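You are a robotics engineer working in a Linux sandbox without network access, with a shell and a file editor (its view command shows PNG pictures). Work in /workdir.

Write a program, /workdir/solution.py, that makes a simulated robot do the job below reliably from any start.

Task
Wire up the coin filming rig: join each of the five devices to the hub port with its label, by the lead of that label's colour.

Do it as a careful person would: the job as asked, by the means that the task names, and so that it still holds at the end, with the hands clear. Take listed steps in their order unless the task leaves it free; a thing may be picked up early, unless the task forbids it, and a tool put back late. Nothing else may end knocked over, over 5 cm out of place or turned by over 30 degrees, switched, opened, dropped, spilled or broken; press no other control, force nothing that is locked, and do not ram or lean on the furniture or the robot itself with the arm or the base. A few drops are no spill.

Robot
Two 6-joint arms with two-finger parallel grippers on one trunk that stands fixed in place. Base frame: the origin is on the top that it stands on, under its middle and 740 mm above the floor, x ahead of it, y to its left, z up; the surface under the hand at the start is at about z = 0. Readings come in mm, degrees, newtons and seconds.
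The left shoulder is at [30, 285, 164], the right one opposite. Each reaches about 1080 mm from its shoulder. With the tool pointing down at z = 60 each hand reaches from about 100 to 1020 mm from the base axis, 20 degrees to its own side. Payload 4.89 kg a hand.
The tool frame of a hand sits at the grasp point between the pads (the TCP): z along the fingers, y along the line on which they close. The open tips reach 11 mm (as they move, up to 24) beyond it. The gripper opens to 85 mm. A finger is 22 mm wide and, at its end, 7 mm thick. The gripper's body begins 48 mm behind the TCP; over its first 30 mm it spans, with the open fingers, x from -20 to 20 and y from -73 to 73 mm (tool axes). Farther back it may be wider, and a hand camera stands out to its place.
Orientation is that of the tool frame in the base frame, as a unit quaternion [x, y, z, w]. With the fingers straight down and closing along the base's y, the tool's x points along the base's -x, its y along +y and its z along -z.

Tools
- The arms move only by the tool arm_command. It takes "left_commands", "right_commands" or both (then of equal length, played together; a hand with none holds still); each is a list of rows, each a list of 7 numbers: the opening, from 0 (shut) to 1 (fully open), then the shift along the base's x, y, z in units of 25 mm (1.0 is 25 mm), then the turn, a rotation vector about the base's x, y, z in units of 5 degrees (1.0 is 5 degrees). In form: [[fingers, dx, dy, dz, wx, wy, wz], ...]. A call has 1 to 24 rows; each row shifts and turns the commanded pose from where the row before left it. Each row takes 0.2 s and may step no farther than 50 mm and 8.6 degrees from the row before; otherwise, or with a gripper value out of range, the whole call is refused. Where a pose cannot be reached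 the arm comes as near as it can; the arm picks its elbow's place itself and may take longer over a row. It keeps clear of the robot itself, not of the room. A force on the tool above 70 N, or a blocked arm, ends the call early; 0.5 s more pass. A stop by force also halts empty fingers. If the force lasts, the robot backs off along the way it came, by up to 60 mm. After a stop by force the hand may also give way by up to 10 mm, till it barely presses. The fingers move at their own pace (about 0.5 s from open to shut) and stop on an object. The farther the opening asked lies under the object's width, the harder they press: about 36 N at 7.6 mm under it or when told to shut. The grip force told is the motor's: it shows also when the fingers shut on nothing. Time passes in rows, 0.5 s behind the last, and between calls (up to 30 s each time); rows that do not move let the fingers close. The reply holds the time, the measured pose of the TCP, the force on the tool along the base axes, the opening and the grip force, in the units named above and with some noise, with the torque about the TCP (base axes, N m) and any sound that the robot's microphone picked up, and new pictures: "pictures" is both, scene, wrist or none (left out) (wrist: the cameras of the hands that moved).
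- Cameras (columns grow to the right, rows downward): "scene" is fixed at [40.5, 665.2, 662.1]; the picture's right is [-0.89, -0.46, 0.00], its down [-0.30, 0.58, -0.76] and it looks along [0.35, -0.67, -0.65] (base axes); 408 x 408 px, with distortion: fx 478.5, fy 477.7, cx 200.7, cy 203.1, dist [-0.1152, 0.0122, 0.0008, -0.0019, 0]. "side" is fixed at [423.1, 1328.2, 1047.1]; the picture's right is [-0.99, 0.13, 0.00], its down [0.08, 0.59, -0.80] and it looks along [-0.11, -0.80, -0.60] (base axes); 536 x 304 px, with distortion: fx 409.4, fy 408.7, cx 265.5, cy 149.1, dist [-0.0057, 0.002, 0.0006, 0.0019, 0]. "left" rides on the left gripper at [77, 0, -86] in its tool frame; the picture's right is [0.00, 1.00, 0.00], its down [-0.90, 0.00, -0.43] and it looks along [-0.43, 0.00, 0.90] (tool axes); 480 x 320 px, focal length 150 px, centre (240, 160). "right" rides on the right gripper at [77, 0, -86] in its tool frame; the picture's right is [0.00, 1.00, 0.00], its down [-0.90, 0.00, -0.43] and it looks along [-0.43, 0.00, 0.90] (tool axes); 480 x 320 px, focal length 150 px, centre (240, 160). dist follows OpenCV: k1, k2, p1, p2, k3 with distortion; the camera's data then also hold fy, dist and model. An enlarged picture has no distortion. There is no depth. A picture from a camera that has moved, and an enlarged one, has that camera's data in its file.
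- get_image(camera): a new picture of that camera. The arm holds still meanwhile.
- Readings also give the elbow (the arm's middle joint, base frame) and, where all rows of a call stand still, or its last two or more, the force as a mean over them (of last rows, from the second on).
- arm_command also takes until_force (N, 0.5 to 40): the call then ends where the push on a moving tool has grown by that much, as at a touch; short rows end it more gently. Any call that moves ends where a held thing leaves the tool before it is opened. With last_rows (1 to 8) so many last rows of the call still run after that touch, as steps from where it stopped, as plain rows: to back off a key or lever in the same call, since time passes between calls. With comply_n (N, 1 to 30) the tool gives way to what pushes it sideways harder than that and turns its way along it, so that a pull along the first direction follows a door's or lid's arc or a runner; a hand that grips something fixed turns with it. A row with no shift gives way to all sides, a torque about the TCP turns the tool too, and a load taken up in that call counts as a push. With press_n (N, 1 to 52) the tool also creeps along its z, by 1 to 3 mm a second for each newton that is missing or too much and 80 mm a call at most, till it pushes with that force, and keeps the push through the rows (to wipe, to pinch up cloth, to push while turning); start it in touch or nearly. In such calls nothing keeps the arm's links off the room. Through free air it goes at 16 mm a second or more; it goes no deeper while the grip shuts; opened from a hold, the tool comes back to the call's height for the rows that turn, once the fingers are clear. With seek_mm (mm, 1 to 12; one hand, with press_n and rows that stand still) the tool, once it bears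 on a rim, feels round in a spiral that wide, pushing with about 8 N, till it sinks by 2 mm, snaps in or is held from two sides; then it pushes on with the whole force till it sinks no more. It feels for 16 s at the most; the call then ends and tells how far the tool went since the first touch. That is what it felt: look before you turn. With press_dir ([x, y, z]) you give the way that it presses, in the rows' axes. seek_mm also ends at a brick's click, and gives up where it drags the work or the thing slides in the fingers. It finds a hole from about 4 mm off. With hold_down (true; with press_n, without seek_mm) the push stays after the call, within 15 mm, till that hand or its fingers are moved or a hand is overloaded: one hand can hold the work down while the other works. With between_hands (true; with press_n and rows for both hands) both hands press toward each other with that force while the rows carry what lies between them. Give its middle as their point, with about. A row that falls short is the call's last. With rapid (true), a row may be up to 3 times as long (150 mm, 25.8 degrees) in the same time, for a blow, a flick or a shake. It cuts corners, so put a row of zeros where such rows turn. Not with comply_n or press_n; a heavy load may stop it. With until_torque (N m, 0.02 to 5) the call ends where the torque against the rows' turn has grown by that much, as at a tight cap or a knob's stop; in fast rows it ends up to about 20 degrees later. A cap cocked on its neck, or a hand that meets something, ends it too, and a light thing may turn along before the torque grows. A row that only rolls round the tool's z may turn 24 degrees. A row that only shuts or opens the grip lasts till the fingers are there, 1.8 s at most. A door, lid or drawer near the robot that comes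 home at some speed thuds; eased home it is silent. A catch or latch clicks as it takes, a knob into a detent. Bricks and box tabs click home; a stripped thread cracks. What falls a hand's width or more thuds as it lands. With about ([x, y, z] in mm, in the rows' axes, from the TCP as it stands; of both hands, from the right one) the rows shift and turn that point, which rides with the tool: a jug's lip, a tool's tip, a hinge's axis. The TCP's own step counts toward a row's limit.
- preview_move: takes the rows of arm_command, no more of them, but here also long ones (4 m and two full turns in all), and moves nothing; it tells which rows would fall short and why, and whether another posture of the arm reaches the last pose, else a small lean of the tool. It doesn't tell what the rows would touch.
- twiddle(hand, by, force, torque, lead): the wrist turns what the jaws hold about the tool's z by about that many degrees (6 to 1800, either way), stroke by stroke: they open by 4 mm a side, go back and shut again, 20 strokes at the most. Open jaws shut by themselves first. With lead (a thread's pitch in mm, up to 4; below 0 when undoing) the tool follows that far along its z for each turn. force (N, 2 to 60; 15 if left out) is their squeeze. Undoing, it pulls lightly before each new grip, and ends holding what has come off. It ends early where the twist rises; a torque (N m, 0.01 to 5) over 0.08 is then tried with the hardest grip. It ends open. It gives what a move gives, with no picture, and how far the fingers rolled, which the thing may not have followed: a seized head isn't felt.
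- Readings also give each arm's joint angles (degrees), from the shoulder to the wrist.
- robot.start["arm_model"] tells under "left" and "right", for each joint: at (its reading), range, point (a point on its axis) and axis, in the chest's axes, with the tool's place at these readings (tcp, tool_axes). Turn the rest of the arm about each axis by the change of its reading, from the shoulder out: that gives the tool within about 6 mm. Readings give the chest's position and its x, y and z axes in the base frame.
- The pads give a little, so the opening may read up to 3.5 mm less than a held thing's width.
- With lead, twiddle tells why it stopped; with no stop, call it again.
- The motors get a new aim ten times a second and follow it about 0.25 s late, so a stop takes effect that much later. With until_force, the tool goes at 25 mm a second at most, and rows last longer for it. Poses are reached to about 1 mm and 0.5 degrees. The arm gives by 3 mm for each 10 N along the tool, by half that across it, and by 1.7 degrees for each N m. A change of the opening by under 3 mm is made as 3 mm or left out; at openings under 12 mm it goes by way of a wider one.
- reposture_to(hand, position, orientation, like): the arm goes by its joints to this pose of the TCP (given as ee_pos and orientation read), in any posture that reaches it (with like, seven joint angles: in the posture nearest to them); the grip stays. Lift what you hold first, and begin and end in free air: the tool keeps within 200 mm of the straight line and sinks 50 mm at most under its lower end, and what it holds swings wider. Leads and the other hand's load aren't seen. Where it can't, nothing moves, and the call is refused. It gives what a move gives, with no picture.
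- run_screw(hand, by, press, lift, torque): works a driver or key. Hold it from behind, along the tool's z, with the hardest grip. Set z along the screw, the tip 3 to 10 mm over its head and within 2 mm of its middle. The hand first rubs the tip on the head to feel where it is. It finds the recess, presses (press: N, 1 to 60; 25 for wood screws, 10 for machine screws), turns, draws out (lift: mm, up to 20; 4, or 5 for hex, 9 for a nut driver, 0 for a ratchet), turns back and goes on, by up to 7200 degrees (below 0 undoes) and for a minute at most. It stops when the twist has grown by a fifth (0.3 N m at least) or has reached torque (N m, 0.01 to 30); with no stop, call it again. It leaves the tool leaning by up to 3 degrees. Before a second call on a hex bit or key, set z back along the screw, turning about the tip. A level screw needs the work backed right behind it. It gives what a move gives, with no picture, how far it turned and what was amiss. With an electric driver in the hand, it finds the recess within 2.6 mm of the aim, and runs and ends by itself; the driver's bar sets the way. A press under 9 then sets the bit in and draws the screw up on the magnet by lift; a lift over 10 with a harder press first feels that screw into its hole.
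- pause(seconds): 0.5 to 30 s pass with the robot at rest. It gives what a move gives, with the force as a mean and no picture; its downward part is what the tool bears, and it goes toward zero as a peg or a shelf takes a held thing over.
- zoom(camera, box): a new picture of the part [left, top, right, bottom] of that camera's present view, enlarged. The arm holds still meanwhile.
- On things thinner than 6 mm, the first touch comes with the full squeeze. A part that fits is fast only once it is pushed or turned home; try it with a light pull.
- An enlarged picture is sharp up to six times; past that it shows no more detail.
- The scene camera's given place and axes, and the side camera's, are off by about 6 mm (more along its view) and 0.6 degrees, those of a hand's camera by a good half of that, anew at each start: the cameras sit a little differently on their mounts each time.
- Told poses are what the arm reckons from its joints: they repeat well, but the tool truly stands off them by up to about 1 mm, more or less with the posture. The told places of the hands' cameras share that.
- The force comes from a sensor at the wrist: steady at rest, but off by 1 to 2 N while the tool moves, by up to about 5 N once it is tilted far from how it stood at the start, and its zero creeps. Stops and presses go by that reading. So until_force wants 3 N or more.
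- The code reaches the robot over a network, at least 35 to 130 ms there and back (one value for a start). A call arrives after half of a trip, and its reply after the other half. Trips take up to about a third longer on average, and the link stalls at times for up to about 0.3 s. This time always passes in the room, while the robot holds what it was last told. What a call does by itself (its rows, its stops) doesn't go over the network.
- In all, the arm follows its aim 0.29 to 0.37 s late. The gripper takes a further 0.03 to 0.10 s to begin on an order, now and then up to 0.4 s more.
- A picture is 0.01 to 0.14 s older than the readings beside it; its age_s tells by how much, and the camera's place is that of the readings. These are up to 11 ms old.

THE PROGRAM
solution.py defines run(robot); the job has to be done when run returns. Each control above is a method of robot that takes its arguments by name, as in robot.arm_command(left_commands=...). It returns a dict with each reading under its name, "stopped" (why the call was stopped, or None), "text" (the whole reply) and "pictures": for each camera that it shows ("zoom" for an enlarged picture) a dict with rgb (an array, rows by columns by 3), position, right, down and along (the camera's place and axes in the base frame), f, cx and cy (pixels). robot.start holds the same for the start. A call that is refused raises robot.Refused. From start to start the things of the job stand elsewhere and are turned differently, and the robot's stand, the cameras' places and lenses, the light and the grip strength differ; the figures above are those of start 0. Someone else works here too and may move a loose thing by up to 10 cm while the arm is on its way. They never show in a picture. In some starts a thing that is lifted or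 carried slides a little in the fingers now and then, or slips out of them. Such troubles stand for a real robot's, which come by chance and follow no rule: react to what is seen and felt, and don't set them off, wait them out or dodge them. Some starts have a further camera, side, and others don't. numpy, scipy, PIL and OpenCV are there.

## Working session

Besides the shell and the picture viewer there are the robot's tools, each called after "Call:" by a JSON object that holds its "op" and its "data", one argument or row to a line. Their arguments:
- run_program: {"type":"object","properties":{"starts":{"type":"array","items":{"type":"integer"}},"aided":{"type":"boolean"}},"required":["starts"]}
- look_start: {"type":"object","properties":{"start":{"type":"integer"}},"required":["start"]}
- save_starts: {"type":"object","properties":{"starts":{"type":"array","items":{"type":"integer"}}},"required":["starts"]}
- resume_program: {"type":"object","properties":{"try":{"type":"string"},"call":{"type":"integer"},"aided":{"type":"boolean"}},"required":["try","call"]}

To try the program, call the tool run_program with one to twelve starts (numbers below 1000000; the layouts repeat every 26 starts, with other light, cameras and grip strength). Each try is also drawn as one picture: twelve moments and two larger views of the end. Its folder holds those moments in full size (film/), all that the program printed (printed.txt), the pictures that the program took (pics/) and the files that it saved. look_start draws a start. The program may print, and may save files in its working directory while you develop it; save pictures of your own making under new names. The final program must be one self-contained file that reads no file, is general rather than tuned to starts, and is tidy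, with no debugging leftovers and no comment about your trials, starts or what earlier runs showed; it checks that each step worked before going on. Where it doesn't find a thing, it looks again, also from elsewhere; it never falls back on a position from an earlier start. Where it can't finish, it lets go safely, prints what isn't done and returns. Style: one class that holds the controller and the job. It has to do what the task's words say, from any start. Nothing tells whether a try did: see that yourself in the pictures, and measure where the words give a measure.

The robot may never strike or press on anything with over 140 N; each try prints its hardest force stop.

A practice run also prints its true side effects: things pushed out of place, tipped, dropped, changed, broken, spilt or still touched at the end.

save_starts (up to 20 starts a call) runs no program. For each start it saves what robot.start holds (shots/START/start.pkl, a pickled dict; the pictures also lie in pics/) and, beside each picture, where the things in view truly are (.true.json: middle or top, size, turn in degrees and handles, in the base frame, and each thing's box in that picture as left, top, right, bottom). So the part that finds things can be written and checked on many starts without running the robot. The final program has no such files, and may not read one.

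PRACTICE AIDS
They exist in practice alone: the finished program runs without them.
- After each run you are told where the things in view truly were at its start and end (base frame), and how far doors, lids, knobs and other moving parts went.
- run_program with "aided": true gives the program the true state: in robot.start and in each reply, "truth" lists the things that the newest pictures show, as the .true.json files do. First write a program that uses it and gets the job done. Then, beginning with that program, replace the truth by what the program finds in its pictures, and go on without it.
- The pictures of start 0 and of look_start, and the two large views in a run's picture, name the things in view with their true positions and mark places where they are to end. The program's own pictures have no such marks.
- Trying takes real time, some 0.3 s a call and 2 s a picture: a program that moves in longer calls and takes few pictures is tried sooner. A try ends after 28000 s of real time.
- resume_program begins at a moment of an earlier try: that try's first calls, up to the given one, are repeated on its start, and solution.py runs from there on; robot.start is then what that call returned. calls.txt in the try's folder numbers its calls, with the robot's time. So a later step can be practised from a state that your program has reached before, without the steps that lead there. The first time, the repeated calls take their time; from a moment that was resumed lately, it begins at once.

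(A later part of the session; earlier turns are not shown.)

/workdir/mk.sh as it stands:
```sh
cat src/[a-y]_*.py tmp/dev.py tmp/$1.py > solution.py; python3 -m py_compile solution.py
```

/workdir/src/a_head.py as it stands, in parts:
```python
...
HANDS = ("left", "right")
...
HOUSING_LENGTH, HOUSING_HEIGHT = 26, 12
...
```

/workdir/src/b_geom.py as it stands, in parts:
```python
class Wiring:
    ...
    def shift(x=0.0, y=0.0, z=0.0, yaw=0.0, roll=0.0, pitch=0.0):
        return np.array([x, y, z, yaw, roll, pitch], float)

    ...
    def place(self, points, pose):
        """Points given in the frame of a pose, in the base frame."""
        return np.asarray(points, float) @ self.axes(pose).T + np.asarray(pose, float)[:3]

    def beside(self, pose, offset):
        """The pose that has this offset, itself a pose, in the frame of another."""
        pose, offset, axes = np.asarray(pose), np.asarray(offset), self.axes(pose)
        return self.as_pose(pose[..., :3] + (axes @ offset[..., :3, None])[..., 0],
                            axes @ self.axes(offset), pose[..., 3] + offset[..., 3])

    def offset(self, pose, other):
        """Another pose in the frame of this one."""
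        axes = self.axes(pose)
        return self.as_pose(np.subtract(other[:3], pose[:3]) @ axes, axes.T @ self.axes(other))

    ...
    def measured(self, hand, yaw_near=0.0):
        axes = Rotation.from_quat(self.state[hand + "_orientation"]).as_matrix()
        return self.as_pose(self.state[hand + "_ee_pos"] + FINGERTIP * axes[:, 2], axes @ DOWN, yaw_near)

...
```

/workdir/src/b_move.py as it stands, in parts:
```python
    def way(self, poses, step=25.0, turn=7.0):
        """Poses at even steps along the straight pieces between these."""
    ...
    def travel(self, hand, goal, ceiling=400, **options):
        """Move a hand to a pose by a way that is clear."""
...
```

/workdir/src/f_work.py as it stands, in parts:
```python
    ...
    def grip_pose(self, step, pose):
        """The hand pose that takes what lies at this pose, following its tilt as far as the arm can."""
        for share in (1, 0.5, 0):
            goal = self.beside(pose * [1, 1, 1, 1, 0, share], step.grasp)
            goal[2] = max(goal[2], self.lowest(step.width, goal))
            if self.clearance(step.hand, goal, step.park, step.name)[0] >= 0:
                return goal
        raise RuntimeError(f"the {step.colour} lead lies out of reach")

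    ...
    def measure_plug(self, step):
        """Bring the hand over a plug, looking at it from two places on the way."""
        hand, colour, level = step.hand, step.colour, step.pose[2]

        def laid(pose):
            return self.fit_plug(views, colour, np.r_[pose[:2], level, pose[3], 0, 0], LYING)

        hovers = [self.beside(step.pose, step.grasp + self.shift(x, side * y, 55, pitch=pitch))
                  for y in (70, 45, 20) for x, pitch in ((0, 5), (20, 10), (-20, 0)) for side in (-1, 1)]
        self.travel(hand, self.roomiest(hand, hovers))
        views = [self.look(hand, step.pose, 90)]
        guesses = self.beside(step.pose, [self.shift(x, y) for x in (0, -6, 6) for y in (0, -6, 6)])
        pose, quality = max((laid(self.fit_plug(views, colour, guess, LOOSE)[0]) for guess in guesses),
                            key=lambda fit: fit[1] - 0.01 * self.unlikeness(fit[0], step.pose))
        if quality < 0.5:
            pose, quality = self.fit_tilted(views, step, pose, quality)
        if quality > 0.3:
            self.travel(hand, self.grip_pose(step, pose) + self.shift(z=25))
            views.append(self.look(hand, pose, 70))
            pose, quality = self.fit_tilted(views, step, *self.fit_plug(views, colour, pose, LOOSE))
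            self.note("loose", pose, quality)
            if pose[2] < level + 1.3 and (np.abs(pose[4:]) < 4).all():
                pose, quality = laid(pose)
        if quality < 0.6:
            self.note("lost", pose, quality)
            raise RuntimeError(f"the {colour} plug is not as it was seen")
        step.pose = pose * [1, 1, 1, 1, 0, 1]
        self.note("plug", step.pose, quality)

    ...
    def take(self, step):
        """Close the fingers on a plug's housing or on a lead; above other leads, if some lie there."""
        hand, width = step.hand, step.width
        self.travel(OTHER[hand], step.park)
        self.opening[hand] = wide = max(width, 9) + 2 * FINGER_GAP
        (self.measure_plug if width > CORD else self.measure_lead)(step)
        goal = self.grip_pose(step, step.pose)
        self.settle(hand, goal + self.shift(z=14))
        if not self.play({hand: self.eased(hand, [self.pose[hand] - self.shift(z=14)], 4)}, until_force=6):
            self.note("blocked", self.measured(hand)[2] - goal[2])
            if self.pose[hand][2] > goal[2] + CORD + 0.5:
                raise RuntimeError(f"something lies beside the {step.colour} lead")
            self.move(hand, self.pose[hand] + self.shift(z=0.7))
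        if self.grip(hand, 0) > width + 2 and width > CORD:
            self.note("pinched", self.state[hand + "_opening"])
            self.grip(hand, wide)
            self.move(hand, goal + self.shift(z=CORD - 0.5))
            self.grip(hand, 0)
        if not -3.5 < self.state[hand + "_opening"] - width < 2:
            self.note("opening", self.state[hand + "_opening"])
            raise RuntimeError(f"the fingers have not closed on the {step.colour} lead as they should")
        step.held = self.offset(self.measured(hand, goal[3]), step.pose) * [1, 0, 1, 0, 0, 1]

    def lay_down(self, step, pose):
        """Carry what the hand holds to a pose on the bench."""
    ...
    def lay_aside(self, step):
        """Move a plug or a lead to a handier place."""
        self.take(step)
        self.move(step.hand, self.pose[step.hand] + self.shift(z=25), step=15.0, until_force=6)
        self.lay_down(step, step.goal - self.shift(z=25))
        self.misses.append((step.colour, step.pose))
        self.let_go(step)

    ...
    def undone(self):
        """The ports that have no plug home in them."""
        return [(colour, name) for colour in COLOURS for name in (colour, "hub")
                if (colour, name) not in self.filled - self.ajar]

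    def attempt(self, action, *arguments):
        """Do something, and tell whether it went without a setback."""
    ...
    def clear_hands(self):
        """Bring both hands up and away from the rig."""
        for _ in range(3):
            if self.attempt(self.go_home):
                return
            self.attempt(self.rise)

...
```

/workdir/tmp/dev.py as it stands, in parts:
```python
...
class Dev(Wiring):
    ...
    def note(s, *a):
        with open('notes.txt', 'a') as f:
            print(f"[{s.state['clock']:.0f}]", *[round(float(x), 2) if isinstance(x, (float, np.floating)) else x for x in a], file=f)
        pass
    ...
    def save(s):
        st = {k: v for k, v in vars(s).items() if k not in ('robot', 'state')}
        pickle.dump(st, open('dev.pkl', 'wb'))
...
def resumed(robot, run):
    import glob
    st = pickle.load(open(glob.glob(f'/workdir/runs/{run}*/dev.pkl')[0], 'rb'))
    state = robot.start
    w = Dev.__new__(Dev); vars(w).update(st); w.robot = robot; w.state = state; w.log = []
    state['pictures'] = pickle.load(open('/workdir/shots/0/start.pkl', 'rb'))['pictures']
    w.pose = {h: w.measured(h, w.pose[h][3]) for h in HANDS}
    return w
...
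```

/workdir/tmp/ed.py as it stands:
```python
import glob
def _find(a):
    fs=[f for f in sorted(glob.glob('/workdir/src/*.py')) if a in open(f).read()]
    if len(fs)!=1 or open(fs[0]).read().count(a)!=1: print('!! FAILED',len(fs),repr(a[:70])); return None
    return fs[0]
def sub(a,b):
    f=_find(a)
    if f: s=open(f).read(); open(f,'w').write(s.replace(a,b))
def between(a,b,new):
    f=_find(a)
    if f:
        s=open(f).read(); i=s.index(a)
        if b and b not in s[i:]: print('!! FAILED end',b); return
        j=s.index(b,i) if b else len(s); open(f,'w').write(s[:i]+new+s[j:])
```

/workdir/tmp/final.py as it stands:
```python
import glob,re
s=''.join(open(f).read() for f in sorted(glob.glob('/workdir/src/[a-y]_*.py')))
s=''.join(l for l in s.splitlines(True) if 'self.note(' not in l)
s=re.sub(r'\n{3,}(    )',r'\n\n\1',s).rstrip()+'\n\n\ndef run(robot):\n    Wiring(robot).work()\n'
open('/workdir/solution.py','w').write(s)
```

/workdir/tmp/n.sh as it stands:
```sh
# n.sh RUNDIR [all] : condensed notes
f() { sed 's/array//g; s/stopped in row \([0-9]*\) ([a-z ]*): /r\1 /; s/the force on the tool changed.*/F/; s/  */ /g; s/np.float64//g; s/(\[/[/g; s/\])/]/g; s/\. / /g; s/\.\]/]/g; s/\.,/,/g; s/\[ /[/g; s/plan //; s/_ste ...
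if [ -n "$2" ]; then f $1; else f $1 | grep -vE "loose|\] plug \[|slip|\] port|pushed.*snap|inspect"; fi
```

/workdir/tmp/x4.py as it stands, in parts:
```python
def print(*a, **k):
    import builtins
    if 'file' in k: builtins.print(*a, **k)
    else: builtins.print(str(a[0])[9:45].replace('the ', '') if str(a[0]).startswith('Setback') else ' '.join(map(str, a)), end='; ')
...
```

```bash
cd /workdir && cat src/d_survey.py src/e_plan.py
```

```text
    # ------------------------------------------------------------------ taking stock

    def name_ports(self, ports):
        """The poses of the boxes that these ports belong to."""
        def hub_from(colour, pose):
            return self.beside(pose, np.array([0, -self.slots[colour], 0, 0, 0, 0]))

        def neighbours(pose):
            return any(abs(np.linalg.norm(other[:2] - pose[:2]) - PORT_PITCH) < 4 for *_, other in ports)

        on_hub = [(colour, pose) for _, colour, pose in ports if neighbours(pose)]
        if not self.slots and {colour for colour, _ in on_hub} == set(COLOURS):
            order = sorted(COLOURS, key=lambda c: np.median([p[1] for k, p in on_hub if k == c]))
            self.slots = {colour: PORT_PITCH * (k - 2) for k, colour in enumerate(order)}
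        boxes = {}
        if self.slots and on_hub:
            boxes["hub"] = np.median([hub_from(*port) for port in on_hub], 0)
        hub = boxes.get("hub", self.boxes.get("hub"))
        for _, colour, pose in sorted(ports, key=lambda port: port[0]):
            if hub is not None and not neighbours(pose) and np.linalg.norm(pose[:2] - hub[:2]) > 110:
                boxes[colour] = pose
        return boxes

    def find_boxes(self):
        """Find the hub and the devices, from farther places where one is missing."""
        ports = []
        for shift, pitch in ((0, -15), (-50, -8), (50, -8), (-110, -20)):
            self.move_both({hand: [self.home(hand, pitch) + [0, shift * SIDE[hand], 0, 0, 0, 0]]
                            for hand in HANDS})
            for hand in HANDS:
                for y in (-170, 30, 230):
                    view = self.look(hand, [390, self.pose[hand][1] - y * SIDE[hand], 36], 330)
                    ports += self.spot_ports(view)
            self.boxes.update(self.name_ports(ports))
            if len(self.boxes) == len(BOXES):
                break
        if "hub" not in self.boxes:
            raise RuntimeError("the hub is not to be seen")
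        self.bench = np.array([
            max(self.place([[BOX_DEPTH, y * BOXES[name][1], 0] for y in (-1, 1)], box)[:, 0].max()
                for name, box in self.boxes.items()) - BOX_DEPTH,
            np.median([box[1] - BOXES[name][2] for name, box in self.boxes.items()])])

    def calibrate(self, hand, rise):
        """Work out how a camera sits on its hand by looking at the hub from several sides."""
        offsets, sightings = list(self.slots.values()), []
        for stand in ([-90, 60, 100, -65, 0, -15], [-120, 0, 150, 0, 0, -15],
                      [-75, 0, 65, 0, 0, -35], [-90, -60, 100, 65, 0, -15])[::SIDE[hand]]:
            goal = self.beside(self.boxes["hub"], stand + self.shift(z=rise))
            if self.clearance(hand, goal, self.pose[OTHER[hand]])[0] < 5:
                continue
            self.travel(hand, goal)
            view = self.look(hand, self.boxes["hub"][:3] + [0, 0, 10], 215)
            hub = self.name_ports(self.spot_ports(view)).get("hub")
            if hub is not None:
                hub, quality, edges = self.fit_ports(view, hub, offsets)
                if quality > 0.45:
                    sightings.append((view, edges))
                    self.boxes["hub"] = hub
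        if len(sightings) < 3:
            return False

        def misfit(free):
            hub = [*free[6:8], PORT_HEIGHT, free[8], 0, 0]
            return np.concatenate([self.rim_misfit(self.mounted(view, free[:6]), hub, *edges)
                                   for view, edges in sightings] + [free[:6] / [4, 4, 6, .1, .1, .1]])

        fit = least_squares(misfit, np.r_[np.zeros(6), self.boxes["hub"][[0, 1, 3]]], loss="soft_l1")
        if np.std(fit.fun) > 0.8:
            return False
        self.mount_error[hand] = fit.x[:6]
        self.calibrated.add(hand)
        self.boxes["hub"] = np.array([*fit.x[6:8], PORT_HEIGHT, fit.x[8], 0, 0])
        return True

    def look_round(self, hand):
        """A chart of the bench as a hand sees it from where it is."""
        return self.chart([self.zoom(hand, (column, row), 180)
                           for column in (160, 320) for row in (60, 140)])

    def port(self, colour, name):
        box = self.shift(*self.boxes[name][:2], PORT_HEIGHT, self.boxes[name][3])
        return self.beside(box, self.shift(y=self.slots[colour] if name == "hub" else 0))

    def seat(self, colour, name):
        """The pose of a plug that is home in a port."""
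        return self.beside(self.port(colour, name), self.shift(-HOUSING_LENGTH / 2))

    def to_rail(self, colour, name):
        """How far a port can be pushed back before its box stands against the rail behind the row."""
        return max(self.bench[0] - self.port(colour, name)[0], 0)

    def free_ports(self, colour):
        """The boxes whose port of this colour is still empty, from right to left."""
        names = [name for name in (colour, "hub") if name in self.boxes and (colour, name) not in self.filled]
        return sorted(names, key=lambda name: self.boxes[name][1])

    def go_home(self):
        for hand in sorted(HANDS, key=lambda hand: self.pose[hand][2]):
            self.travel(hand, self.home(hand))

    def look_from_elsewhere(self, hand):
        """A chart of the bench from a place picked at random."""
        places = self.home(hand) + self.random.normal(0, [50, 140, 0, 20, 0, 5], (30, 6))
        self.travel(hand, self.roomiest(hand, places))
        chart = self.look_round(hand)
        self.travel(hand, self.home(hand))
        return chart

    def seats_seen(self, chart, colour):
        """Where on a chart the plugs of a colour show that are in their ports."""
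        eye = chart.views[0].eye
        seats = [self.seat(*port) for port in self.filled if port[0] == colour]
        return [np.r_[eye + (seat[:3] - eye) * (eye[2] - 6) / (eye[2] - seat[2]), seat[3:]] for seat in seats]

    @staticmethod
    def unlikeness(pose, other):
        """How far apart two poses are, with a half turn counting as 90 mm."""
        return np.linalg.norm(pose[:2] - other[:2]) + abs((pose[3] - other[3] + 180) % 360 - 180) / 2

    def loose_plugs(self, charts):
        """The plugs that these charts show lying on the bench: the likeliest, one for each free port."""
        found = [SimpleNamespace(colour=colour, pose=pose, quality=quality, chart=self.widened(chart, charts))
                 for chart in charts for colour in filter(self.free_ports, COLOURS)
                 for quality, pose in self.spot_plugs(chart, colour)
                 if all(self.unlikeness(pose, seat) > 26 for seat in self.seats_seen(chart, colour))]
        plugs = []
        for plug in sorted(found, key=lambda plug: np.linalg.norm(plug.pose[:3] - plug.chart.views[0].eye) / 500
                           - plug.quality + 0.25 * self.misses_near(plug.colour, plug.pose)):
            alike = [other for other in plugs if other.colour == plug.colour]
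            if (len(alike) < len(self.free_ports(plug.colour))
                    and all(np.linalg.norm(plug.pose[:3] - other.pose[:3]) > 14 for other in alike)):
                plugs.append(plug)
        return plugs

    def loose_ends(self, charts):
        """Where the leads that are still to be plugged in pass out of sight, as plugs of no quality."""
        ends = []
        for colour in filter(self.free_ports, COLOURS):
            chart = self.widened(max(charts, key=lambda chart: chart.masks[colour].sum()), charts)
            cells = np.argwhere(chart.masks[colour]) - [0, BENCH[1]]
            if len(cells) == 0:
                continue
            lead = max((self.trace(chart, colour, self.shift(*cell, 6, self.random.uniform(0, 360)))
                        for cell in self.random.choice(cells, 200)), key=len)
            poses = []
            for _ in range(2):
                poses.append(lead[-1] + self.shift(yaw=180))
                lead = self.trace(chart, colour, poses[-1])
            for seat in self.seats_seen(chart, colour):
                poses = [max(poses, key=lambda pose: self.unlikeness(pose, seat))]
            ends += [SimpleNamespace(colour=colour, pose=pose, quality=0, chart=chart) for pose in poses]
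        return ends

    def inspect(self):
        """Look which ports hold a plug, and which of these plugs are not home."""
        self.find_boxes()
        top = np.mgrid[-11:4:2, -3:4:2, 6:7].reshape(3, -1).T
        for name, box in self.boxes.items():
            slots = self.slots if name == "hub" else {name: 0}
            view = self.look(HANDS[int(box[1] < 0)], box, 215)
            pose, quality, _ = self.fit_ports(view, box, slots.values())
            if quality > 0.6:
                self.boxes[name] = pose
            for colour in slots:
                port, seat, likeness = (colour, name), self.seat(colour, name), self.likeness(view.rgb, colour)
                relief = self.sample(likeness, self.project(view, self.place(top, seat))) - np.median(likeness)
                share = np.mean(relief > LEAST_RELIEF[colour])
                plug, outline = self.fit_plug([view], colour, seat, SEATED)
                depth, _, _, skew, _, _ = self.offset(seat, plug)
                self.note("inspect", *port, quality, share, -depth, skew, outline)
                if share < (0.35 if port in self.filled else 0.8) or (outline < 0.55 and depth > 2):
                    self.filled.discard(port)
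                    self.ajar.discard(port)
                elif port not in self.filled or (quality > 0.6 and (depth < -0.9 or abs(skew) > 4.5)):
                    self.filled.add(port)
                    self.ajar.add(port)
                elif quality > 0.6:
                    self.ajar.discard(port)
        self.heard, self.in_doubt = "", False

    # ------------------------------------------------------------------ choosing what to do

    def taken(self, plug):
        """A map of where leads lie, without this plug and the lead just behind it.

        Plugs in their ports count double, since they stand higher.
        """
        own = np.zeros(plug.chart.seen.shape, np.uint8)
        spine = np.array([self.place([x, 0, 0], plug.pose) for x in (20, -13)]
                         + [pose[:3] for pose in plug.lead[:44]])
        cells = np.int32(spine[:, 1::-1] + [BENCH[1], 0])
        cv2.polylines(own, [cells[:2]], False, 1, PLUGS[plug.colour][0] + 9)
        cv2.polylines(own, [cells[1:]], False, 1, 13)
        own = own.astype(bool) & plug.chart.masks[plug.colour]
        taken = np.float32(np.any(list(plug.chart.masks.values()), 0) & ~own)
        for port in self.filled:
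            stub = self.place([[0, 0, 0], [-60, 0, 0]], self.port(*port))
            cv2.polylines(taken, [np.int32(stub[:, 1::-1] + [BENCH[1], 0])], False, 2, 20)
        return taken

    def crowding(self, plug, pose, width):
        """The share of the room that the fingers need around a pose which leads take up."""
        half = width / 2 + FINGER_GAP + 11
        room = np.mgrid[-16:17:2, -half:half + 1, 0:1].reshape(3, -1).T
        return self.lookup(plug.taken, self.place(room, pose)).mean()

    def destination(self, plug, plugs):
        """The box for a plug, such that its lead ends up in a plain bend."""
        names = self.free_ports(plug.colour)
        mates = [other for other in plugs if other.colour == plug.colour and other is not plug
                 and bool(other.quality) == bool(plug.quality)]
        if len(names) == 1 or not mates:
            return min(names, key=lambda name: np.linalg.norm(self.boxes[name][:2] - plug.pose[:2]))
        left = self.axes(plug.pose)[:, 1] + self.axes(mates[0].pose)[:, 1] + [0, 0.3, 0]
        return names[int(left @ (plug.pose - mates[0].pose)[:3] > 0)]

    def anchor(self, colour):
        """The port in which one end of a lead already sits, or None."""
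        return next((self.port(*port) for port in self.filled if port[0] == colour), None)

    def unwound(self, plug):
        """A plug's pose with its yaw counted so that turning it to its port leaves no loop."""
        anchor = self.anchor(plug.colour)
        middle = 0 if anchor is None else 70 * np.sign(self.port(plug.colour, plug.name)[1] - anchor[1])
        return plug.pose + self.shift(yaw=360 * np.round((middle - plug.pose[3]) / 360))

    def grasps(self, width, yaws=(0,), rolls=(0,), pitches=PITCHES):
        """Poses of a hand in the frame of a plug or a lead, with the fingertips just off the bench."""
        grasps = np.array([self.shift(-3 * (width > CORD), 0, 0, yaw, roll, pitch)
                           for yaw in yaws for roll in rolls for pitch in pitches])
        grasps[:, 2] = self.lowest(width, grasps) - HOUSING_HEIGHT / 2
        return grasps

    @staticmethod
    def lowest(width, poses):
        """The least height of hand poses at which the open fingers keep off the bench."""
        tilts = np.abs(np.sin(np.radians(poses[..., 4:])))
        return tilts @ [width / 2 + FINGER_GAP + 6, 11] + (1.5 if width > CORD else 0.9)

    def rooms(self, hand, frames, grasps, touching=None, slid=0.0):
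        """The clearance of an arm, by parking place of the other hand, frame and grasp."""
        poses = self.beside(np.asarray(frames)[..., None, :], grasps)
        rooms = self.clearance(hand, poses.reshape(-1, 6), self.parking(OTHER[hand]), touching, slid)
        return rooms.reshape(-1, *poses.shape[:-1])

    def strain(self, hand, frames, grasps, touching=None):
        """How cramped an arm is, by parking place of the other hand, frame and grasp."""
        rooms = self.rooms(hand, frames, grasps, touching)
        return np.where(rooms < LEAST_ROOM, np.inf, np.maximum(MARGIN - rooms, 0))

    def hold_costs(self, poses, width, grasps):
        """The cost of taking something up, by hand, parking place, its pose and the grasp."""
        poses = np.atleast_2d(poses)
        awkward = np.abs(grasps[:, 3:] - [0, 0, -15 * (width > CORD)]) @ [0.02, 1.0, 0.3]
        costs = np.array([self.strain(hand, [poses, poses + self.shift(z=45)], grasps).max(1)
                          - SIDE[hand] * poses[:, 1:2] / 100 for hand in HANDS])
        return costs + awkward + 2 * np.arange(costs.shape[1])[:, None, None]

    def port_costs(self, plug):
        """The cost of holding a plug at its port, by hand, parking place, its one pose and the grasp.

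        The push may slide the box back to the rail, so the arm should have room to follow it.
        """
        width, _, tip = PLUGS[plug.colour]
        seat, grasps = self.seat(plug.colour, plug.name), self.grasps(width)
        slid = self.to_rail(plug.colour, plug.name) + 4
        frames = self.beside(seat, [self.shift(), self.shift(-tip - 5), self.shift(-tip - 5, 0, 30)])
        costs = []
        for hand in HANDS:
            last_room = self.rooms(hand, self.beside(seat, [self.shift(slid)]), grasps, plug.name, slid)
            costs.append(self.strain(hand, frames, grasps, plug.name).max(1, keepdims=True)
                         + np.clip(3 * (LEAST_ROOM + 2 - last_room), 0, 35) - SIDE[hand] * seat[1] / 100)
        return np.array(costs)

    def plug_costs(self, plug, poses):
        """The cost of taking a plug straight to its port, by hand, parking place, pose and grasp."""
        width = PLUGS[plug.colour][0]
        return self.port_costs(plug) + self.hold_costs(poses, width, self.grasps(width))

    def cheapest(self, action, plug, costs, grasps, pose, width, goal):
        """The cheapest step from a pose to a goal for which the arm also has its ways, or None."""
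        best = costs.min(2)
        for side, rank in sorted(np.argwhere(best < np.inf), key=lambda index: best[tuple(index)])[:5]:
            hand, grasp = HANDS[side], grasps[costs[side, rank].argmin()]
            home, (rest, park) = self.home(hand), self.parking(OTHER[hand])[[0, rank]]
            lifted, arrived = self.beside([pose + self.shift(z=45), goal], grasp)
            trips = ((hand, lifted, arrived, park, CEILING), (hand, home, lifted, park, 400),
                     (hand, arrived, home, park, 400), (OTHER[hand], rest, park, home, 400))
            if all(self.route(*trip, LEAST_ROOM, 3) for trip in trips):
                return SimpleNamespace(action=action, colour=plug.colour, name=plug.name, pose=pose, width=width,
                                       goal=goal, hand=hand, park=park, grasp=grasp, held=None)
        return None

    def plug_step(self, plug):
        """A step that takes a plug straight to its port, or None."""
        width, _, tip = PLUGS[plug.colour]
        goal = self.beside(self.seat(plug.colour, plug.name), self.shift(-tip - 5, 0, 30))
        return self.cheapest(self.plug_in, plug, plug.costs, self.grasps(width), plug.pose, width, goal)

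    def press_step(self, colour, name):
        """A step that presses home a plug which stands out of its port, or None."""
        plug, width = SimpleNamespace(colour=colour, name=name), PLUGS[colour][0]
        pose, grasps = self.beside(self.seat(colour, name), self.shift(-3)), self.grasps(width)
        costs = self.port_costs(plug)[:, :, 0] + 0.3 * np.abs(grasps[:, 5] + 15)
        return self.cheapest(self.press_again, plug, costs, grasps, pose, width, pose + self.shift(z=45))

    def is_slack(self, colour, start, goal, length):
        """Whether a point that has this much lead to its plugged end may go from start to goal."""
        anchor = self.anchor(colour)
        return anchor is None or (np.linalg.norm(goal[:2] - anchor[:2])
                                  < max(np.linalg.norm(start[:2] - anchor[:2]), 0.7 * length))

    def handles(self, plug, most_crowding):
        """Where a plug can be moved by: its housing, and straight stretches of its lead."""
        stretch = np.outer(range(-10, 11, 2), [1, 0, 0])
        spots = [(0, plug.pose, PLUGS[plug.colour][0])] if plug.quality else []
        spots += [(20 + 5 * index, plug.lead[index], CORD) for index in range(4, min(len(plug.lead), 70), 3)
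                  if self.lookup(plug.chart.masks[plug.colour], self.place(stretch, plug.lead[index])).mean() > 0.7]
        for along, pose, width in spots:
            crowding, misses = self.crowding(plug, pose, width), self.misses_near(plug.colour, pose)
            if crowding + 0.05 * misses > most_crowding:
                continue
            grasps = self.grasps(width, (0, 180, -180), (0, -8, 8) if width > CORD else (0,), HANDLE_PITCHES)
            costs = self.hold_costs(pose, width, grasps)[:, :, 0]
            costs += 150 * crowding + 25 * misses + 0.2 * max(along - 220, 0)
            if costs.min() < np.inf:
                yield SimpleNamespace(along=along, pose=pose, width=width, grasps=grasps, costs=costs)

    def shift_step(self, plug, most_crowding):
        """A step that brings a plug to where it lies free and can go to its port, or None.

        Held near, a plug goes along with the hand and turns as its lead swings. Held far
        behind, it only follows a pull.
        """
        moves = np.array([[far * np.cos(way), far * np.sin(way)] for way in np.radians(range(0, 360, 30))
                          for far in (60, 90, 125, 165, 210)])
        ahead, aside = moves.T
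        offsets = np.c_[moves, 0 * ahead, np.clip(0.4 * aside, -70, 70), 0 * moves]
        goals = self.beside(plug.pose, offsets)
        doubts = [self.shift(12, 0, 0, 20), self.shift(-12, 12, 0, -20), self.shift(0, -12)]
        landings = np.concatenate([goals + doubt for doubt in doubts])
        hopeless = 50 + 0.1 * np.linalg.norm(goals[:, :2] - [self.bench[0] - 130, 0], axis=1)
        worth = self.plug_costs(plug, landings).min((0, 1, 3)).reshape(len(doubts), -1)
        worth = np.minimum(worth, hopeless).mean(0)
        worth += [200 * self.crowding(plug, goal, PLUGS[plug.colour][0] + 14) for goal in goals]
        worth += 0.04 * np.hypot(ahead, aside) + self.random.uniform(0, 2, len(goals))
        worth[self.lookup(plug.chart.seen, goals) < 1] = np.inf
        options = []
        for handle in self.handles(plug, most_crowding):
            loose = min(handle.along / 140, 1)
            costs = worth + handle.costs.min() + 4 * loose + (1 - loose) * 0.12 * np.maximum(-ahead, 0)
            costs += max(loose, (handle.along / 140) ** 2) * (0.15 * np.abs(aside) + 0.4 * np.maximum(ahead, 0))
            frame = plug.pose + self.shift(yaw=loose * (handle.pose[3] - plug.pose[3]))
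            moved = self.beside(frame, offsets * [1, 1, 1, 1 - loose, 1, 1])
            options += [(cost, handle, goal) for cost, goal
                        in zip(costs, self.beside(moved, self.offset(frame, handle.pose)))
                        if cost < np.inf and self.is_slack(plug.colour, handle.pose, goal, LEAD - handle.along)]
        for _, handle, goal in sorted(options, key=lambda option: option[0])[:60]:
            costs = np.maximum(handle.costs, self.hold_costs(goal, handle.width, handle.grasps)[:, :, 0])
            step = self.cheapest(self.lay_aside, plug, costs, handle.grasps, handle.pose, handle.width,
                                 goal + self.shift(z=25))
            if step:
                return step
        return None

    def misses_near(self, colour, pose, reach=15):
        """How often a lead has been gone for at about this place without ending in a port."""
        return sum(colour == other and np.linalg.norm(place[:2] - pose[:2]) < reach for other, place in self.misses)

    def would_cover(self, plug, plugs):
        """In how many ways a lead would come to lie over other plugs: with this end in, and with both."""
        seat = self.seat(plug.colour, plug.name)
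        line = self.way([seat, self.beside(seat, self.shift(-55)), plug.lead[:30][-1]], 10)
        span = [self.port(plug.colour, name)[1] for name in (plug.colour, "hub") if name in self.boxes]
        others = [other for other in plugs if other is not plug and other.quality]
        return (any(cdist(line[:, :2], [other.pose[:2]]).min() < 34 for other in others)
                + any(other.pose[0] > seat[0] - 100 and min(span) - 20 < other.pose[1] < max(span) + 20
                      for other in others if other.colour != plug.colour))

    def choose(self, plugs):
        """The next step. A lead that is begun goes first, then the farthest, so that none gets buried."""
        tasks = []
        for plug in plugs:
            plug.name = self.destination(plug, plugs)
            plug.pose = self.unwound(plug)
            plug.lead = self.trace(plug.chart, plug.colour, plug.pose)
            plug.taken, plug.costs = self.taken(plug), self.plug_costs(plug, plug.pose)[:, :, 0]
            rank = (1500 * len(self.free_ports(plug.colour)) - 3 * np.mean(plug.lead[:40], 0)[0]
                    + 450 * self.would_cover(plug, plugs) + 300 * max(1.8 - plug.quality, 0)
                    + 100 * self.misses_near(plug.colour, plug.pose, np.inf))
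            hindrance = (2500 * self.crowding(plug, plug.pose, PLUGS[plug.colour][0])
                         + 300 * self.misses_near(plug.colour, plug.pose) + 12 * max(plug.costs.min() - 20, 0))
            tasks += [(rank + 400, self.shift_step, plug, 0.08), (rank + 1000, self.shift_step, plug, np.inf)]
            if plug.quality and hindrance < np.inf:
                tasks.append((rank + hindrance, self.plug_step, plug))
        for _, plan, plug, *limits in sorted(tasks, key=lambda task: task[0]):
            step = plan(plug, *limits)
            self.note("plan", plan.__name__, plug.colour, plug.name, plug.pose[[0, 1, 3]].round(), plug.quality, self.crowding(plug, plug.pose, PLUGS[plug.colour][0]), step and (step.width, step.hand, step.grasp[3:], step.park[:2], step.pose[[0, 1, 3]].round(), step.goal[[0, 1, 3]].round()))
            if step:
                return step
        return None
```

```bash
cd /workdir && sh tmp/n.sh 040_start288 all | cut -c1-170 | awk '$1+0>1000' | head -150
```

```text
(no output)
```

```bash
cd /workdir && cat tmp/n.sh; sh tmp/n.sh 040_start288 all | cut -c1-150 | tail -190 | grep -v inspect | head -150; ls runs | tail -5
```

```text
# n.sh RUNDIR [all] : condensed notes
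f() { sed 's/array//g; s/stopped in row \([0-9]*\) ([a-z ]*): /r\1 /; s/the force on the tool changed.*/F/; s/  */ /g; s/np.float64//g; s/(\[/[/g; s/\])/]/g; s/\. / /g; s/\.\]/]/g; s/\.,/,/g; s/\[ /[/g; s/plan //; s/_step//; s/.\(left\|right\).,/\1/; s/,//g' runs/$1/notes.txt | cut -c1-150; }
if [ -n "$2" ]; then f $1; else f $1 | grep -vE "loose|\] plug \[|slip|\] port|pushed.*snap|inspect"; fi
[1374] plug green hub [325 -354 -99] 2.4 0.01 (16 right [0 0 -20] [270 286] [325 -354 -99] [385 -65 -0])
[1380] tilted 0.4 [324.92 -355.62 7.33 -99.84 -31.7 -0.17] 1.0
[1384] loose [324.03 -353.01 9.66 -97.51 -32.89 2.37] 1.0
[1384] plug [324.03 -353.01 9.66 -97.51 -0 2.37] 1.0
[1391] pinched 20.1
[1396] opening 0.0
[1396] SETBACK the fingers have not closed on the green lead as they should
[1411] plug green hub [337 -358 -96] 2.4 0.01 (16 right [0 0 -15] [270 286] [337 -358 -96] [385 -66 0])
[1419] tilted 0.45 [336.49 -357.36 9.3 -94.71 -31.24 3.06] 1.0
[1419] loose [336.49 -357.36 9.3 -94.71 -31.24 3.06] 1.0
[1419] plug [336.49 -357.36 9.3 -94.71 -0 3.06] 1.0
[1445] port [415.54 -66.4 26 0.17] [-0.82 -0.82 0.17] 1.0
[1445] slip [0.03 -0 ] [-1.19 -0.52]
[1455] pushed [-10.44 -0.94 -0.25 -0.43 -0.2 0.66] [-1.1 0.1 -0.8]
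[1459] entered False -4.84 [-0.9 0.0 -0.1]
[1470] port [416.28 -66.6 26 0.48] [0.74 -0.2 0.31] 1.0
[1470] slip [-1.7 -3.08] [-1.19 -0.52]
[1470] SETBACK the green plug has slid in the fingers
[1498] plug green hub [340 -354 -92] 2.4 0.0 (16 right [0 0 -15] [270 286] [340 -354 -92] [386 -66 0])
[1506] tilted 0.46 [338.41 -353.14 9.94 -90.24 -34.63 3.7 ] 0.99
[1506] loose [338.41 -353.14 9.94 -90.24 -34.63 3.7 ] 0.99
[1506] plug [338.41 -353.14 9.94 -90.24 -0 3.7 ] 0.99
[1532] port [416.34 -66.57 26 0.39] [-0.76 -0.78 0.16] 1.0
[1532] slip [0.11 0.02] [-1.44 -0.74]
[1542] pushed [-12.21 0 0.18 0.32 0.14 0.55] [-0.7 0.4 -0.7]
[1546] entered False -4.75 [-1.1 0.0 -0.3]
[1557] port [416.21 -66.41 26 0.43] [-0.13 0.16 0.04] 1.0
[1557] slip [-1.08 -2.44] [-1.44 -0.74]
[1557] SETBACK the green plug has slid in the fingers
[1584] shift green hub [341 -351 -89] 2.4 0.01 (5 left [0 0 0] [560 -300] [283 -262 -38] [221 -196 -38])
[1605] SETBACK the left arm was stopped on its way (r1 F
[1627] shift green hub [340 -351 -88] 2.4 0.01 (5 left [0 0 0] [560 -300] [266 -255 -36] [197 -198 -36])
[1642] blocked 3.1
[1649] SETBACK the left arm was stopped on its way (r1 F
[1683] shift green hub [338 -348 -84] 2.4 0.01 (5 right [0 0 10] [270 286] [300 -278 -31] [244 -208 -31])
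[1691] blocked 3.31
[1709] plug green hub [290 -282 -83] 2.38 0.01 (16 right [0 0 -20] [270 286] [290 -282 -83] [386 -66 0])
[1714] SETBACK the right arm was stopped on its way (r14 the force on the tool passed its limit at 80 N (the readings are from after the stop); the co
[1734] loose [334.96 -253.18 25.93 -28.21 -1.15 2.51] 1.0
[1734] plug [334.89 -253.11 25.96 -28.07 -0 1.07] 1.0
[1750] pushed [71.47 -6.86 -1.18 -0.11 -0.59 2.06] [-1.3 -2.3 -0.2]
[1755] pushed [73.05 -10.28 -0.97 0.23 -0.92 3.4 ] [-0.9 -3.4 -0.6]
[1773] shift green hub [300 -291 -99] 2.4 0.0 (5 left [0 0 0] [560 -300] [290 -242 -36] [245 -257 -51])
[1808] shift green hub [244 -313 237] 2.08 0.02 (16 right [-180 0 20] [270 286] [244 -313 237] [168 -166 180])
[1815] tilted 0.73 [242.81 -311.63 9.79 240.05 -32.95 4.57] 0.9
[1815] loose [242.81 -311.63 9.79 240.05 -32.95 4.57] 0.9
[1815] plug [242.81 -311.63 9.79 240.05 -0 4.57] 0.9
[1842] plug green hub [166 -168 164] 2.37 0.0 (16 right [0 0 -20] [270 286] [166 -168 164] [386 -66 0])
[1851] tilted 0.38 [166.16 -168.5 8.3 164.56 -33.4 1.99] 1.0
[1855] loose [166.9 -168.18 9.29 164.75 -34.04 2.36] 1.0
[1855] plug [166.9 -168.18 9.29 164.75 -0 2.36] 1.0
[1862] pinched 20.1
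[1866] opening 0.0
[1866] SETBACK the fingers have not closed on the green lead as they should
[1885] plug green hub [161 -193 167] 2.23 0.0 (16 right [0 0 -25] [270 286] [161 -193 167] [386 -66 0])
[1894] tilted 0.4 [160.14 -193.96 8.08 164.93 -32.75 1.09] 1.0
[1899] loose [161.47 -193.54 9.39 165.26 -33.43 1.86] 1.0
[1899] plug [161.47 -193.54 9.39 165.26 -0 1.86] 1.0
[1905] pinched 20.1
[1910] opening 0.0
[1910] SETBACK the fingers have not closed on the green lead as they should
[1929] plug green hub [158 -194 166] 2.21 0.0 (16 right [0 0 -25] [270 286] [158 -194 166] [386 -66 0])
[1938] tilted 0.37 [157.57 -194.94 7.98 164.11 -31.63 1.13] 1.0
[1942] loose [158.93 -194.43 9.5 165.1 -32.48 2.34] 1.0
[1942] plug [158.93 -194.43 9.5 165.1 -0 2.34] 1.0
[1949] pinched 19.6
[1953] opening 0.0
[1953] SETBACK the fingers have not closed on the green lead as they should
[1972] shift green hub [156 -194 164] 2.14 0.0 (5 right [0 0 0] [270 286] [279 -151 181] [339 -150 181])
[2007] plug green hub [217 -206 170] 2.38 0.02 (16 right [0 0 -15] [270 286] [217 -206 170] [386 -66 0])
[2017] loose [216.38 -205.9 8.89 170.83 -26.21 2.51] 1.0
[2017] plug [216.38 -205.9 8.89 170.83 -0 2.51] 1.0
[2038] port [415.94 -66.67 26 0.32] [-1.09 -1.11 0.06] 1.0
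[2038] slip [-0.01 0.1 ] [-0.87 -0.65]
[2049] pushed [5.64 0.07 1.35 0.25 -0.07 1.5 ] snap [5.7 1.5 -2.1]
[2065] filled 10
040_start286
040_start288
040_start290
040_start292
040_start296
```

```bash
cd /workdir && cat tmp/x7.py; cat tmp/dev.py | head -60; cat tmp/x4.py; ls runs/040_start288; awk 'NR<4' runs/040_start288/calls.txt | cut -c1-200; grep -nE " 13[5-7][0-9]\.[0-9]" runs/040_start288/calls.txt | cut -c1-120 | head -30
```

```text
def run(robot):
    w = resumed(robot, '034_start120'); w.t0 = time.time()
    w.filled -= {('blue', 'hub'), ('white', 'white')}; w.ajar = set(); w.misses = []; w.pressed = []; w.idle = 0; w.in_doubt = False
    w.opening = {h: w.state[h + '_opening'] for h in HANDS}
    try:
        for _ in range(16):
            w.idle += 1
            if not w.attempt(w.advance): w.clear_hands()
            if w.idle >= (4 if w.undone() or w.in_doubt else 1): break
        w.clear_hands(); w.note('filled', 10 - len(w.undone()))
    finally: w.save()


import pickle, time
np.set_printoptions(suppress=True, precision=2, linewidth=200)
class Dev(Wiring):
    def __init__(s, robot):
        s.log = []; s.t0 = time.time()
        super().__init__(robot)
    def note(s, *a):
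        with open('notes.txt', 'a') as f:
            print(f"[{s.state['clock']:.0f}]", *[round(float(x), 2) if isinstance(x, (float, np.floating)) else x for x in a], file=f)
        pass
    def zoom(s, hand, middle, width):
        v = super().zoom(hand, middle, width)
        import sys
        f = sys._getframe(1); tag = f.f_code.co_name
        while tag in ('look', '<listcomp>'): f = f.f_back; tag = f.f_code.co_name
        d = dict(vars(v)); d['rgb'] = d['rgb'].astype(np.uint8)
        d.update(tag=tag, clock=s.state['clock'], pose=s.measured(hand), opening=s.state[hand + '_opening'])
        s.log.append(d); v.n = len(s.log) - 1
        return v
    def save(s):
        st = {k: v for k, v in vars(s).items() if k not in ('robot', 'state')}
        pickle.dump(st, open('dev.pkl', 'wb'))
    def show(s, hand, tag=''):
        r = s.state
        extra = {k: r[k] for k in r if not k.startswith(('left_', 'right_', 'chest')) and k not in ('clock', 'stopped', 'text', 'pictures', 'truth') and 'allow' not in k}
        s.note(tag, s.measured(hand), 'F', r[hand + '_wrist_force'], r[hand + '_opening'], r['stopped'], extra)
def resumed(robot, run):
    import glob
    st = pickle.load(open(glob.glob(f'/workdir/runs/{run}*/dev.pkl')[0], 'rb'))
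    state = robot.start
    w = Dev.__new__(Dev); vars(w).update(st); w.robot = robot; w.state = state; w.log = []
    state['pictures'] = pickle.load(open('/workdir/shots/0/start.pkl', 'rb'))['pictures']
    w.pose = {h: w.measured(h, w.pose[h][3]) for h in HANDS}
    return w
def rows_for(w, way, opening=.4):
    tcp, axes = w.tool(way)
    turns = Rotation.from_matrix(axes[1:] @ axes[:-1].transpose(0, 2, 1))
    return np.c_[np.full(len(way) - 1, opening), np.diff(tcp, axis=0) / 25, turns.as_rotvec(degrees=True) / 5].tolist()
def print(*a, **k):
    import builtins
    if 'file' in k: builtins.print(*a, **k)
    else: builtins.print(str(a[0])[9:45].replace('the ', '') if str(a[0]).startswith('Setback') else ' '.join(map(str, a)), end='; ')
def run(robot):
    w = Dev(robot)
    try: w.work()
    finally: w.save(); print('real', round(time.time() - w.t0))
calls.txt
dev.pkl
film
film.png
notes.txt
pics
printed.txt
solution.py
1 3.4 s arm_command
2 5.1 s arm_command
3 5.3 s zoom
965:965 1351.7 s arm_command
966:966 1353.2 s arm_command
967:967 1354.8 s arm_command
968:968 1356.1 s arm_command
969:969 1358.0 s arm_command
970:970 1359.6 s arm_command
971:971 1361.5 s arm_command
972:972 1365.9 s arm_command
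973:973 1367.7 s arm_command
974:974 1367.8 s zoom
975:975 1368.0 s zoom
976:976 1368.2 s zoom
977:977 1368.5 s zoom
978:978 1368.7 s zoom
979:979 1368.9 s zoom
980:980 1369.2 s zoom
981:981 1369.6 s zoom
982:982 1369.8 s zoom
983:983 1369.9 s zoom
984:984 1370.1 s zoom
985:985 1370.3 s zoom
986:986 1372.1 s arm_command
987:987 1373.8 s arm_command
988:988 1374.0 s zoom
989:989 1374.1 s zoom
990:990 1374.2 s zoom
991:991 1374.3 s zoom
992:992 1374.8 s zoom
993:993 1374.9 s zoom
994:994 1375.0 s zoom
```

```bash
cd /workdir && grep -h "loose" runs/03[5-9]*/notes.txt runs/040*/notes.txt 2>/dev/null | python3 -c "
import sys,re
import numpy as np
r=[]
for l in sys.stdin:
    v=re.findall(r'-?\d+\.?\d*(?:e-?\d+)?',l.split('loose')[1])
    try: r.append([float(x) for x in v[:6]])
    except: pass
r=np.array([x for x in r if len(x)==6]); print(len(r)); a=np.abs(r[:,4])
print(np.histogram(a,[0,4,8,12,16,20,25,30,40,90]))
"; grep -c pinched runs/040*/notes.txt
```

```text
194
(array([159,  13,   6,   1,   0,   1,   4,  10,   0]), array([ 0,  4,  8, 12, 16, 20, 25, 30, 40, 90]))
runs/040_start272/notes.txt:0
runs/040_start273/notes.txt:0
runs/040_start274/notes.txt:0
runs/040_start275/notes.txt:0
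runs/040_start276/notes.txt:0
runs/040_start277/notes.txt:0
runs/040_start279/notes.txt:0
runs/040_start286/notes.txt:0
runs/040_start288/notes.txt:9
runs/040_start290/notes.txt:0
runs/040_start292/notes.txt:0
runs/040_start296/notes.txt:0
```

```bash
cd /workdir && cp -r src tmp/src_v6 && cat > tmp/p.py <<'EOF'
from ed import *
sub('''            goal = self.beside(pose * [1, 1, 1, 1, 0, share], step.grasp)''',
    '''            goal = self.beside(pose * [1, 1, 1, 1, share, share], step.grasp)''')
sub('''        """Bring the hand over a plug, looking at it from two places on the way."""
        hand, colour, level = step.hand, step.colour, step.pose[2]
''','''        """Bring the hand over a plug, looking at it from two places on the way.

        A twisted lead may hold a flat plug on its edge. The hand meets that roll part way, and
        the closing fingers take out the rest.
        """
        hand, colour, level = step.hand, step.colour, step.pose[2]
        follow = np.array([1, 1, 1, 1, 0.45 * (step.width > HOUSING_HEIGHT), 1])
''')
sub('''            self.travel(hand, self.grip_pose(step, pose) + self.shift(z=25))''',
    '''            self.travel(hand, self.grip_pose(step, pose * follow) + self.shift(z=25))''')
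sub('''        step.pose = pose * [1, 1, 1, 1, 0, 1]''','''        step.pose = pose * follow''')
sub('''        """Move a plug or a lead to a handier place."""
        self.take(step)
''','''        """Move a plug or a lead to a handier place. The pull may drag a box along."""
        self.in_doubt = True
        self.take(step)
''')
sub('''        step.held = self.offset(self.measured(hand, goal[3]), step.pose) * [1, 0, 1, 0, 0, 1]
''','''        step.held = self.offset(self.measured(hand, goal[3]), step.pose) * [1, 0, 1, 0, 0, 1]
        self.note("held", self.state[hand + "_opening"], step.held)
''')
EOF
cd tmp && python3 p.py && cd .. && cat > tmp/x8.py <<'EOF'
def run(robot):
    w = resumed(robot, '040_start288'); w.t0 = time.time()
    w.filled -= {('green', 'hub')}; w.ajar = set(); w.misses = []; w.pressed = []; w.idle = 0; w.in_doubt = True
    w.opening = {h: w.state[h + '_opening'] for h in HANDS}
    try:
        for _ in range(6):
            w.idle += 1
            if not w.attempt(w.advance): w.clear_hands()
            if w.idle >= (4 if w.undone() or w.in_doubt else 1): break
        w.clear_hands(); w.note('filled', 10 - len(w.undone()))
    finally: w.save()
EOF
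sh mk.sh x8; sh tmp/n.sh 040_start288 all | grep -v inspect | grep -E "^\[1[23][0-9][0-9]\]" | head -40
```

```text
[1203] plug green hub [363 -382 -82] 2.4 0.01 (16 right [0 0 -15] [270 286] [363 -382 -82] [386 -65 0])
[1208] tilted 0.41 [361.86 -383.33 6.17 -82.61 -30.31 -0.86] 1.0
[1212] loose [361.44 -382.28 8.11 -81.19 -31.32 1.03] 1.0
[1212] plug [361.44 -382.28 8.11 -81.19 -0 1.03] 1.0
[1219] pinched 20.1
[1240] port [416.19 -66.28 26 0.29] [-0.84 -0.95 0.08] 1.0
[1240] slip [0.06 0.04] [-2.12 -1.79]
[1250] pushed [4.33 -0.19 0.95 0.06 0.07 0.7 ] [-3.7 -0.4 -0.5]
[1253] entered True -0.21 [-0.7 0.7 0.2]
[1259] pushed [4.33 -0.09 0.95 0.06 0.07 0.7 ] [-2.7 1.0 -1.1]
[1264] pushed [4.08 -0.11 1.49 -0.17 0.1 5.2 ] [-3.5 -0.4 -0.1]
[1270] entered False -4.54 [-1.2 -0.5 0.1]
[1273] SETBACK the green plug does not go into the hub
[1304] shift green hub [361 -365 -86] 2.4 0.01 (16 right [0 8 -35] [270 286] [361 -365 -86] [308 -338 -107])
[1312] tilted 0.39 [361.63 -366.06 7.32 -87.04 -30.47 -0.24] 1.0
[1316] loose [360.43 -363.46 9.21 -85.42 -30.91 1.83] 0.95
[1316] plug [360.43 -363.46 9.21 -85.42 -0 1.83] 0.95
[1336] plug green hub [311 -342 -105] 2.4 0.0 (16 right [0 0 -20] [270 286] [311 -342 -105] [385 -65 -0])
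[1342] tilted 0.37 [310.86 -343.28 7.85 -105.29 -35.01 0.6 ] 1.0
[1347] loose [310.55 -341.81 9.08 -104.16 -35.78 1.94] 1.0
[1347] plug [310.55 -341.81 9.08 -104.16 -0 1.94] 1.0
[1353] pinched 20.1
[1358] opening 0.0
[1358] SETBACK the fingers have not closed on the green lead as they should
[1374] plug green hub [325 -354 -99] 2.4 0.01 (16 right [0 0 -20] [270 286] [325 -354 -99] [385 -65 -0])
[1380] tilted 0.4 [324.92 -355.62 7.33 -99.84 -31.7 -0.17] 1.0
[1384] loose [324.03 -353.01 9.66 -97.51 -32.89 2.37] 1.0
[1384] plug [324.03 -353.01 9.66 -97.51 -0 2.37] 1.0
[1391] pinched 20.1
[1396] opening 0.0
[1396] SETBACK the fingers have not closed on the green lead as they should
```

Call:
{"op": "resume_program", "data": {
  "try": "040_start288",
  "call": 973
}}

```text
start 288: the program ran to its end; ended at 1442 s after 61 calls; force stops 0; side effects: none; picture: runs/041_start288/film.png
truly, at the start (base frame, mm): yellow lead middle [163.0, 199.0, 3.0]; yellow plug middle [149.0, 326.0, 6.0], turned 17.0 degrees; red lead middle [370.0, 79.0, 3.0]; red plug middle [317.0, 211.0, 6.0], turned 10.0 degrees; red plug middle [370.0, 195.0, 6.0], turned 24.0 degrees; blue lead middle [106.0, 107.0, 3.0]; blue plug middle [140.0, -16.0, 6.0], turned -154.0 degrees; blue plug middle [181.0, 4.0, 6.0], turned -154.0 degrees; white lead middle [361.0, -43.0, 4.0]; white plug middle [305.0, -163.0, 6.0], turned 168.0 degrees; white plug middle [359.0, -168.0, 6.0], turned 161.0 degrees; green lead middle [230.0, -275.0, 3.0]; green plug middle [176.0, -393.0, 6.0], turned 166.0 degrees; green plug middle [221.0, -405.0, 6.0], turned 166.0 degrees; preview monitor middle [458.0, -180.0, 91.0], turned -91.0 degrees; video camera middle [465.0, -320.0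, 110.0], turned -90.0 degrees
truly, at the end (base frame, mm): yellow lead middle [303.0, 229.0, 12.0]; yellow plug middle [403.0, 370.0, 26.0], turned -90.0 degrees; yellow plug middle [402.0, 86.0, 26.0], turned -90.0 degrees; red lead middle [345.0, 101.0, 13.0]; red plug middle [405.0, 270.0, 26.0], turned 91.0 degrees; red plug middle [404.0, 48.0, 26.0], turned -91.0 degrees; blue lead middle [281.0, 90.0, 15.0]; blue plug middle [401.0, 10.0, 26.0], turned -91.0 degrees; blue plug middle [402.0, 170.0, 26.0], turned -90.0 degrees; white lead middle [335.0, -80.0, 16.0]; white plug middle [402.0, -182.0, 26.0], turned -90.0 degrees; white plug middle [401.0, -28.0, 26.0], turned 90.0 degrees; green lead middle [338.0, -187.0, 18.0]; green plug middle [404.0, -320.0, 26.0], turned -90.0 degrees; green plug middle [402.0, -66.0, 25.0], turned -89.0 degrees; video camera middle [466.0, -320.0, 110.0], turned -90.0 degrees
```

```bash
cd /workdir && sh tmp/n.sh 041_start288 all | grep -v inspect
```

```text
[1380] plug green hub [325 -354 -99] 2.4 0.01 (16 right [0 0 -20] [270 286] [325 -354 -99] [385 -65 -0])
[1386] tilted 0.38 [324.93 -355.6 7.24 -100.14 -31.64 -0.46] 1.0
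[1392] loose [323.97 -352.58 9.86 -97.59 -32.94 2.44] 0.95
[1392] plug [323.97 -352.58 9.86 -97.59 -14.82 2.44] 0.95
[1399] held 16.3 [3.5 0 -0.99 0 -0 21.29]
[1415] port [415.28 -66.29 26 -0.05] [-0.94 -0.83 -0.02] 1.0
[1415] slip [0.13 0.32] [-1.36 -0.93]
[1426] pushed [-0.25 -0.01 -0.23 0.24 0.43 0.43] snap [6.1 1.5 -2.1]
[1442] filled 10
```

```bash
cd /workdir && python3 tmp/final.py && python3 -m py_compile solution.py && awk 'length>120' solution.py | wc -l && grep -nE "note\(|open\(|pickle|truth|start[0-9]" solution.py; wc -l solution.py; cp solution.py tmp/final_v2.py
```

```text
0
1419 solution.py
```

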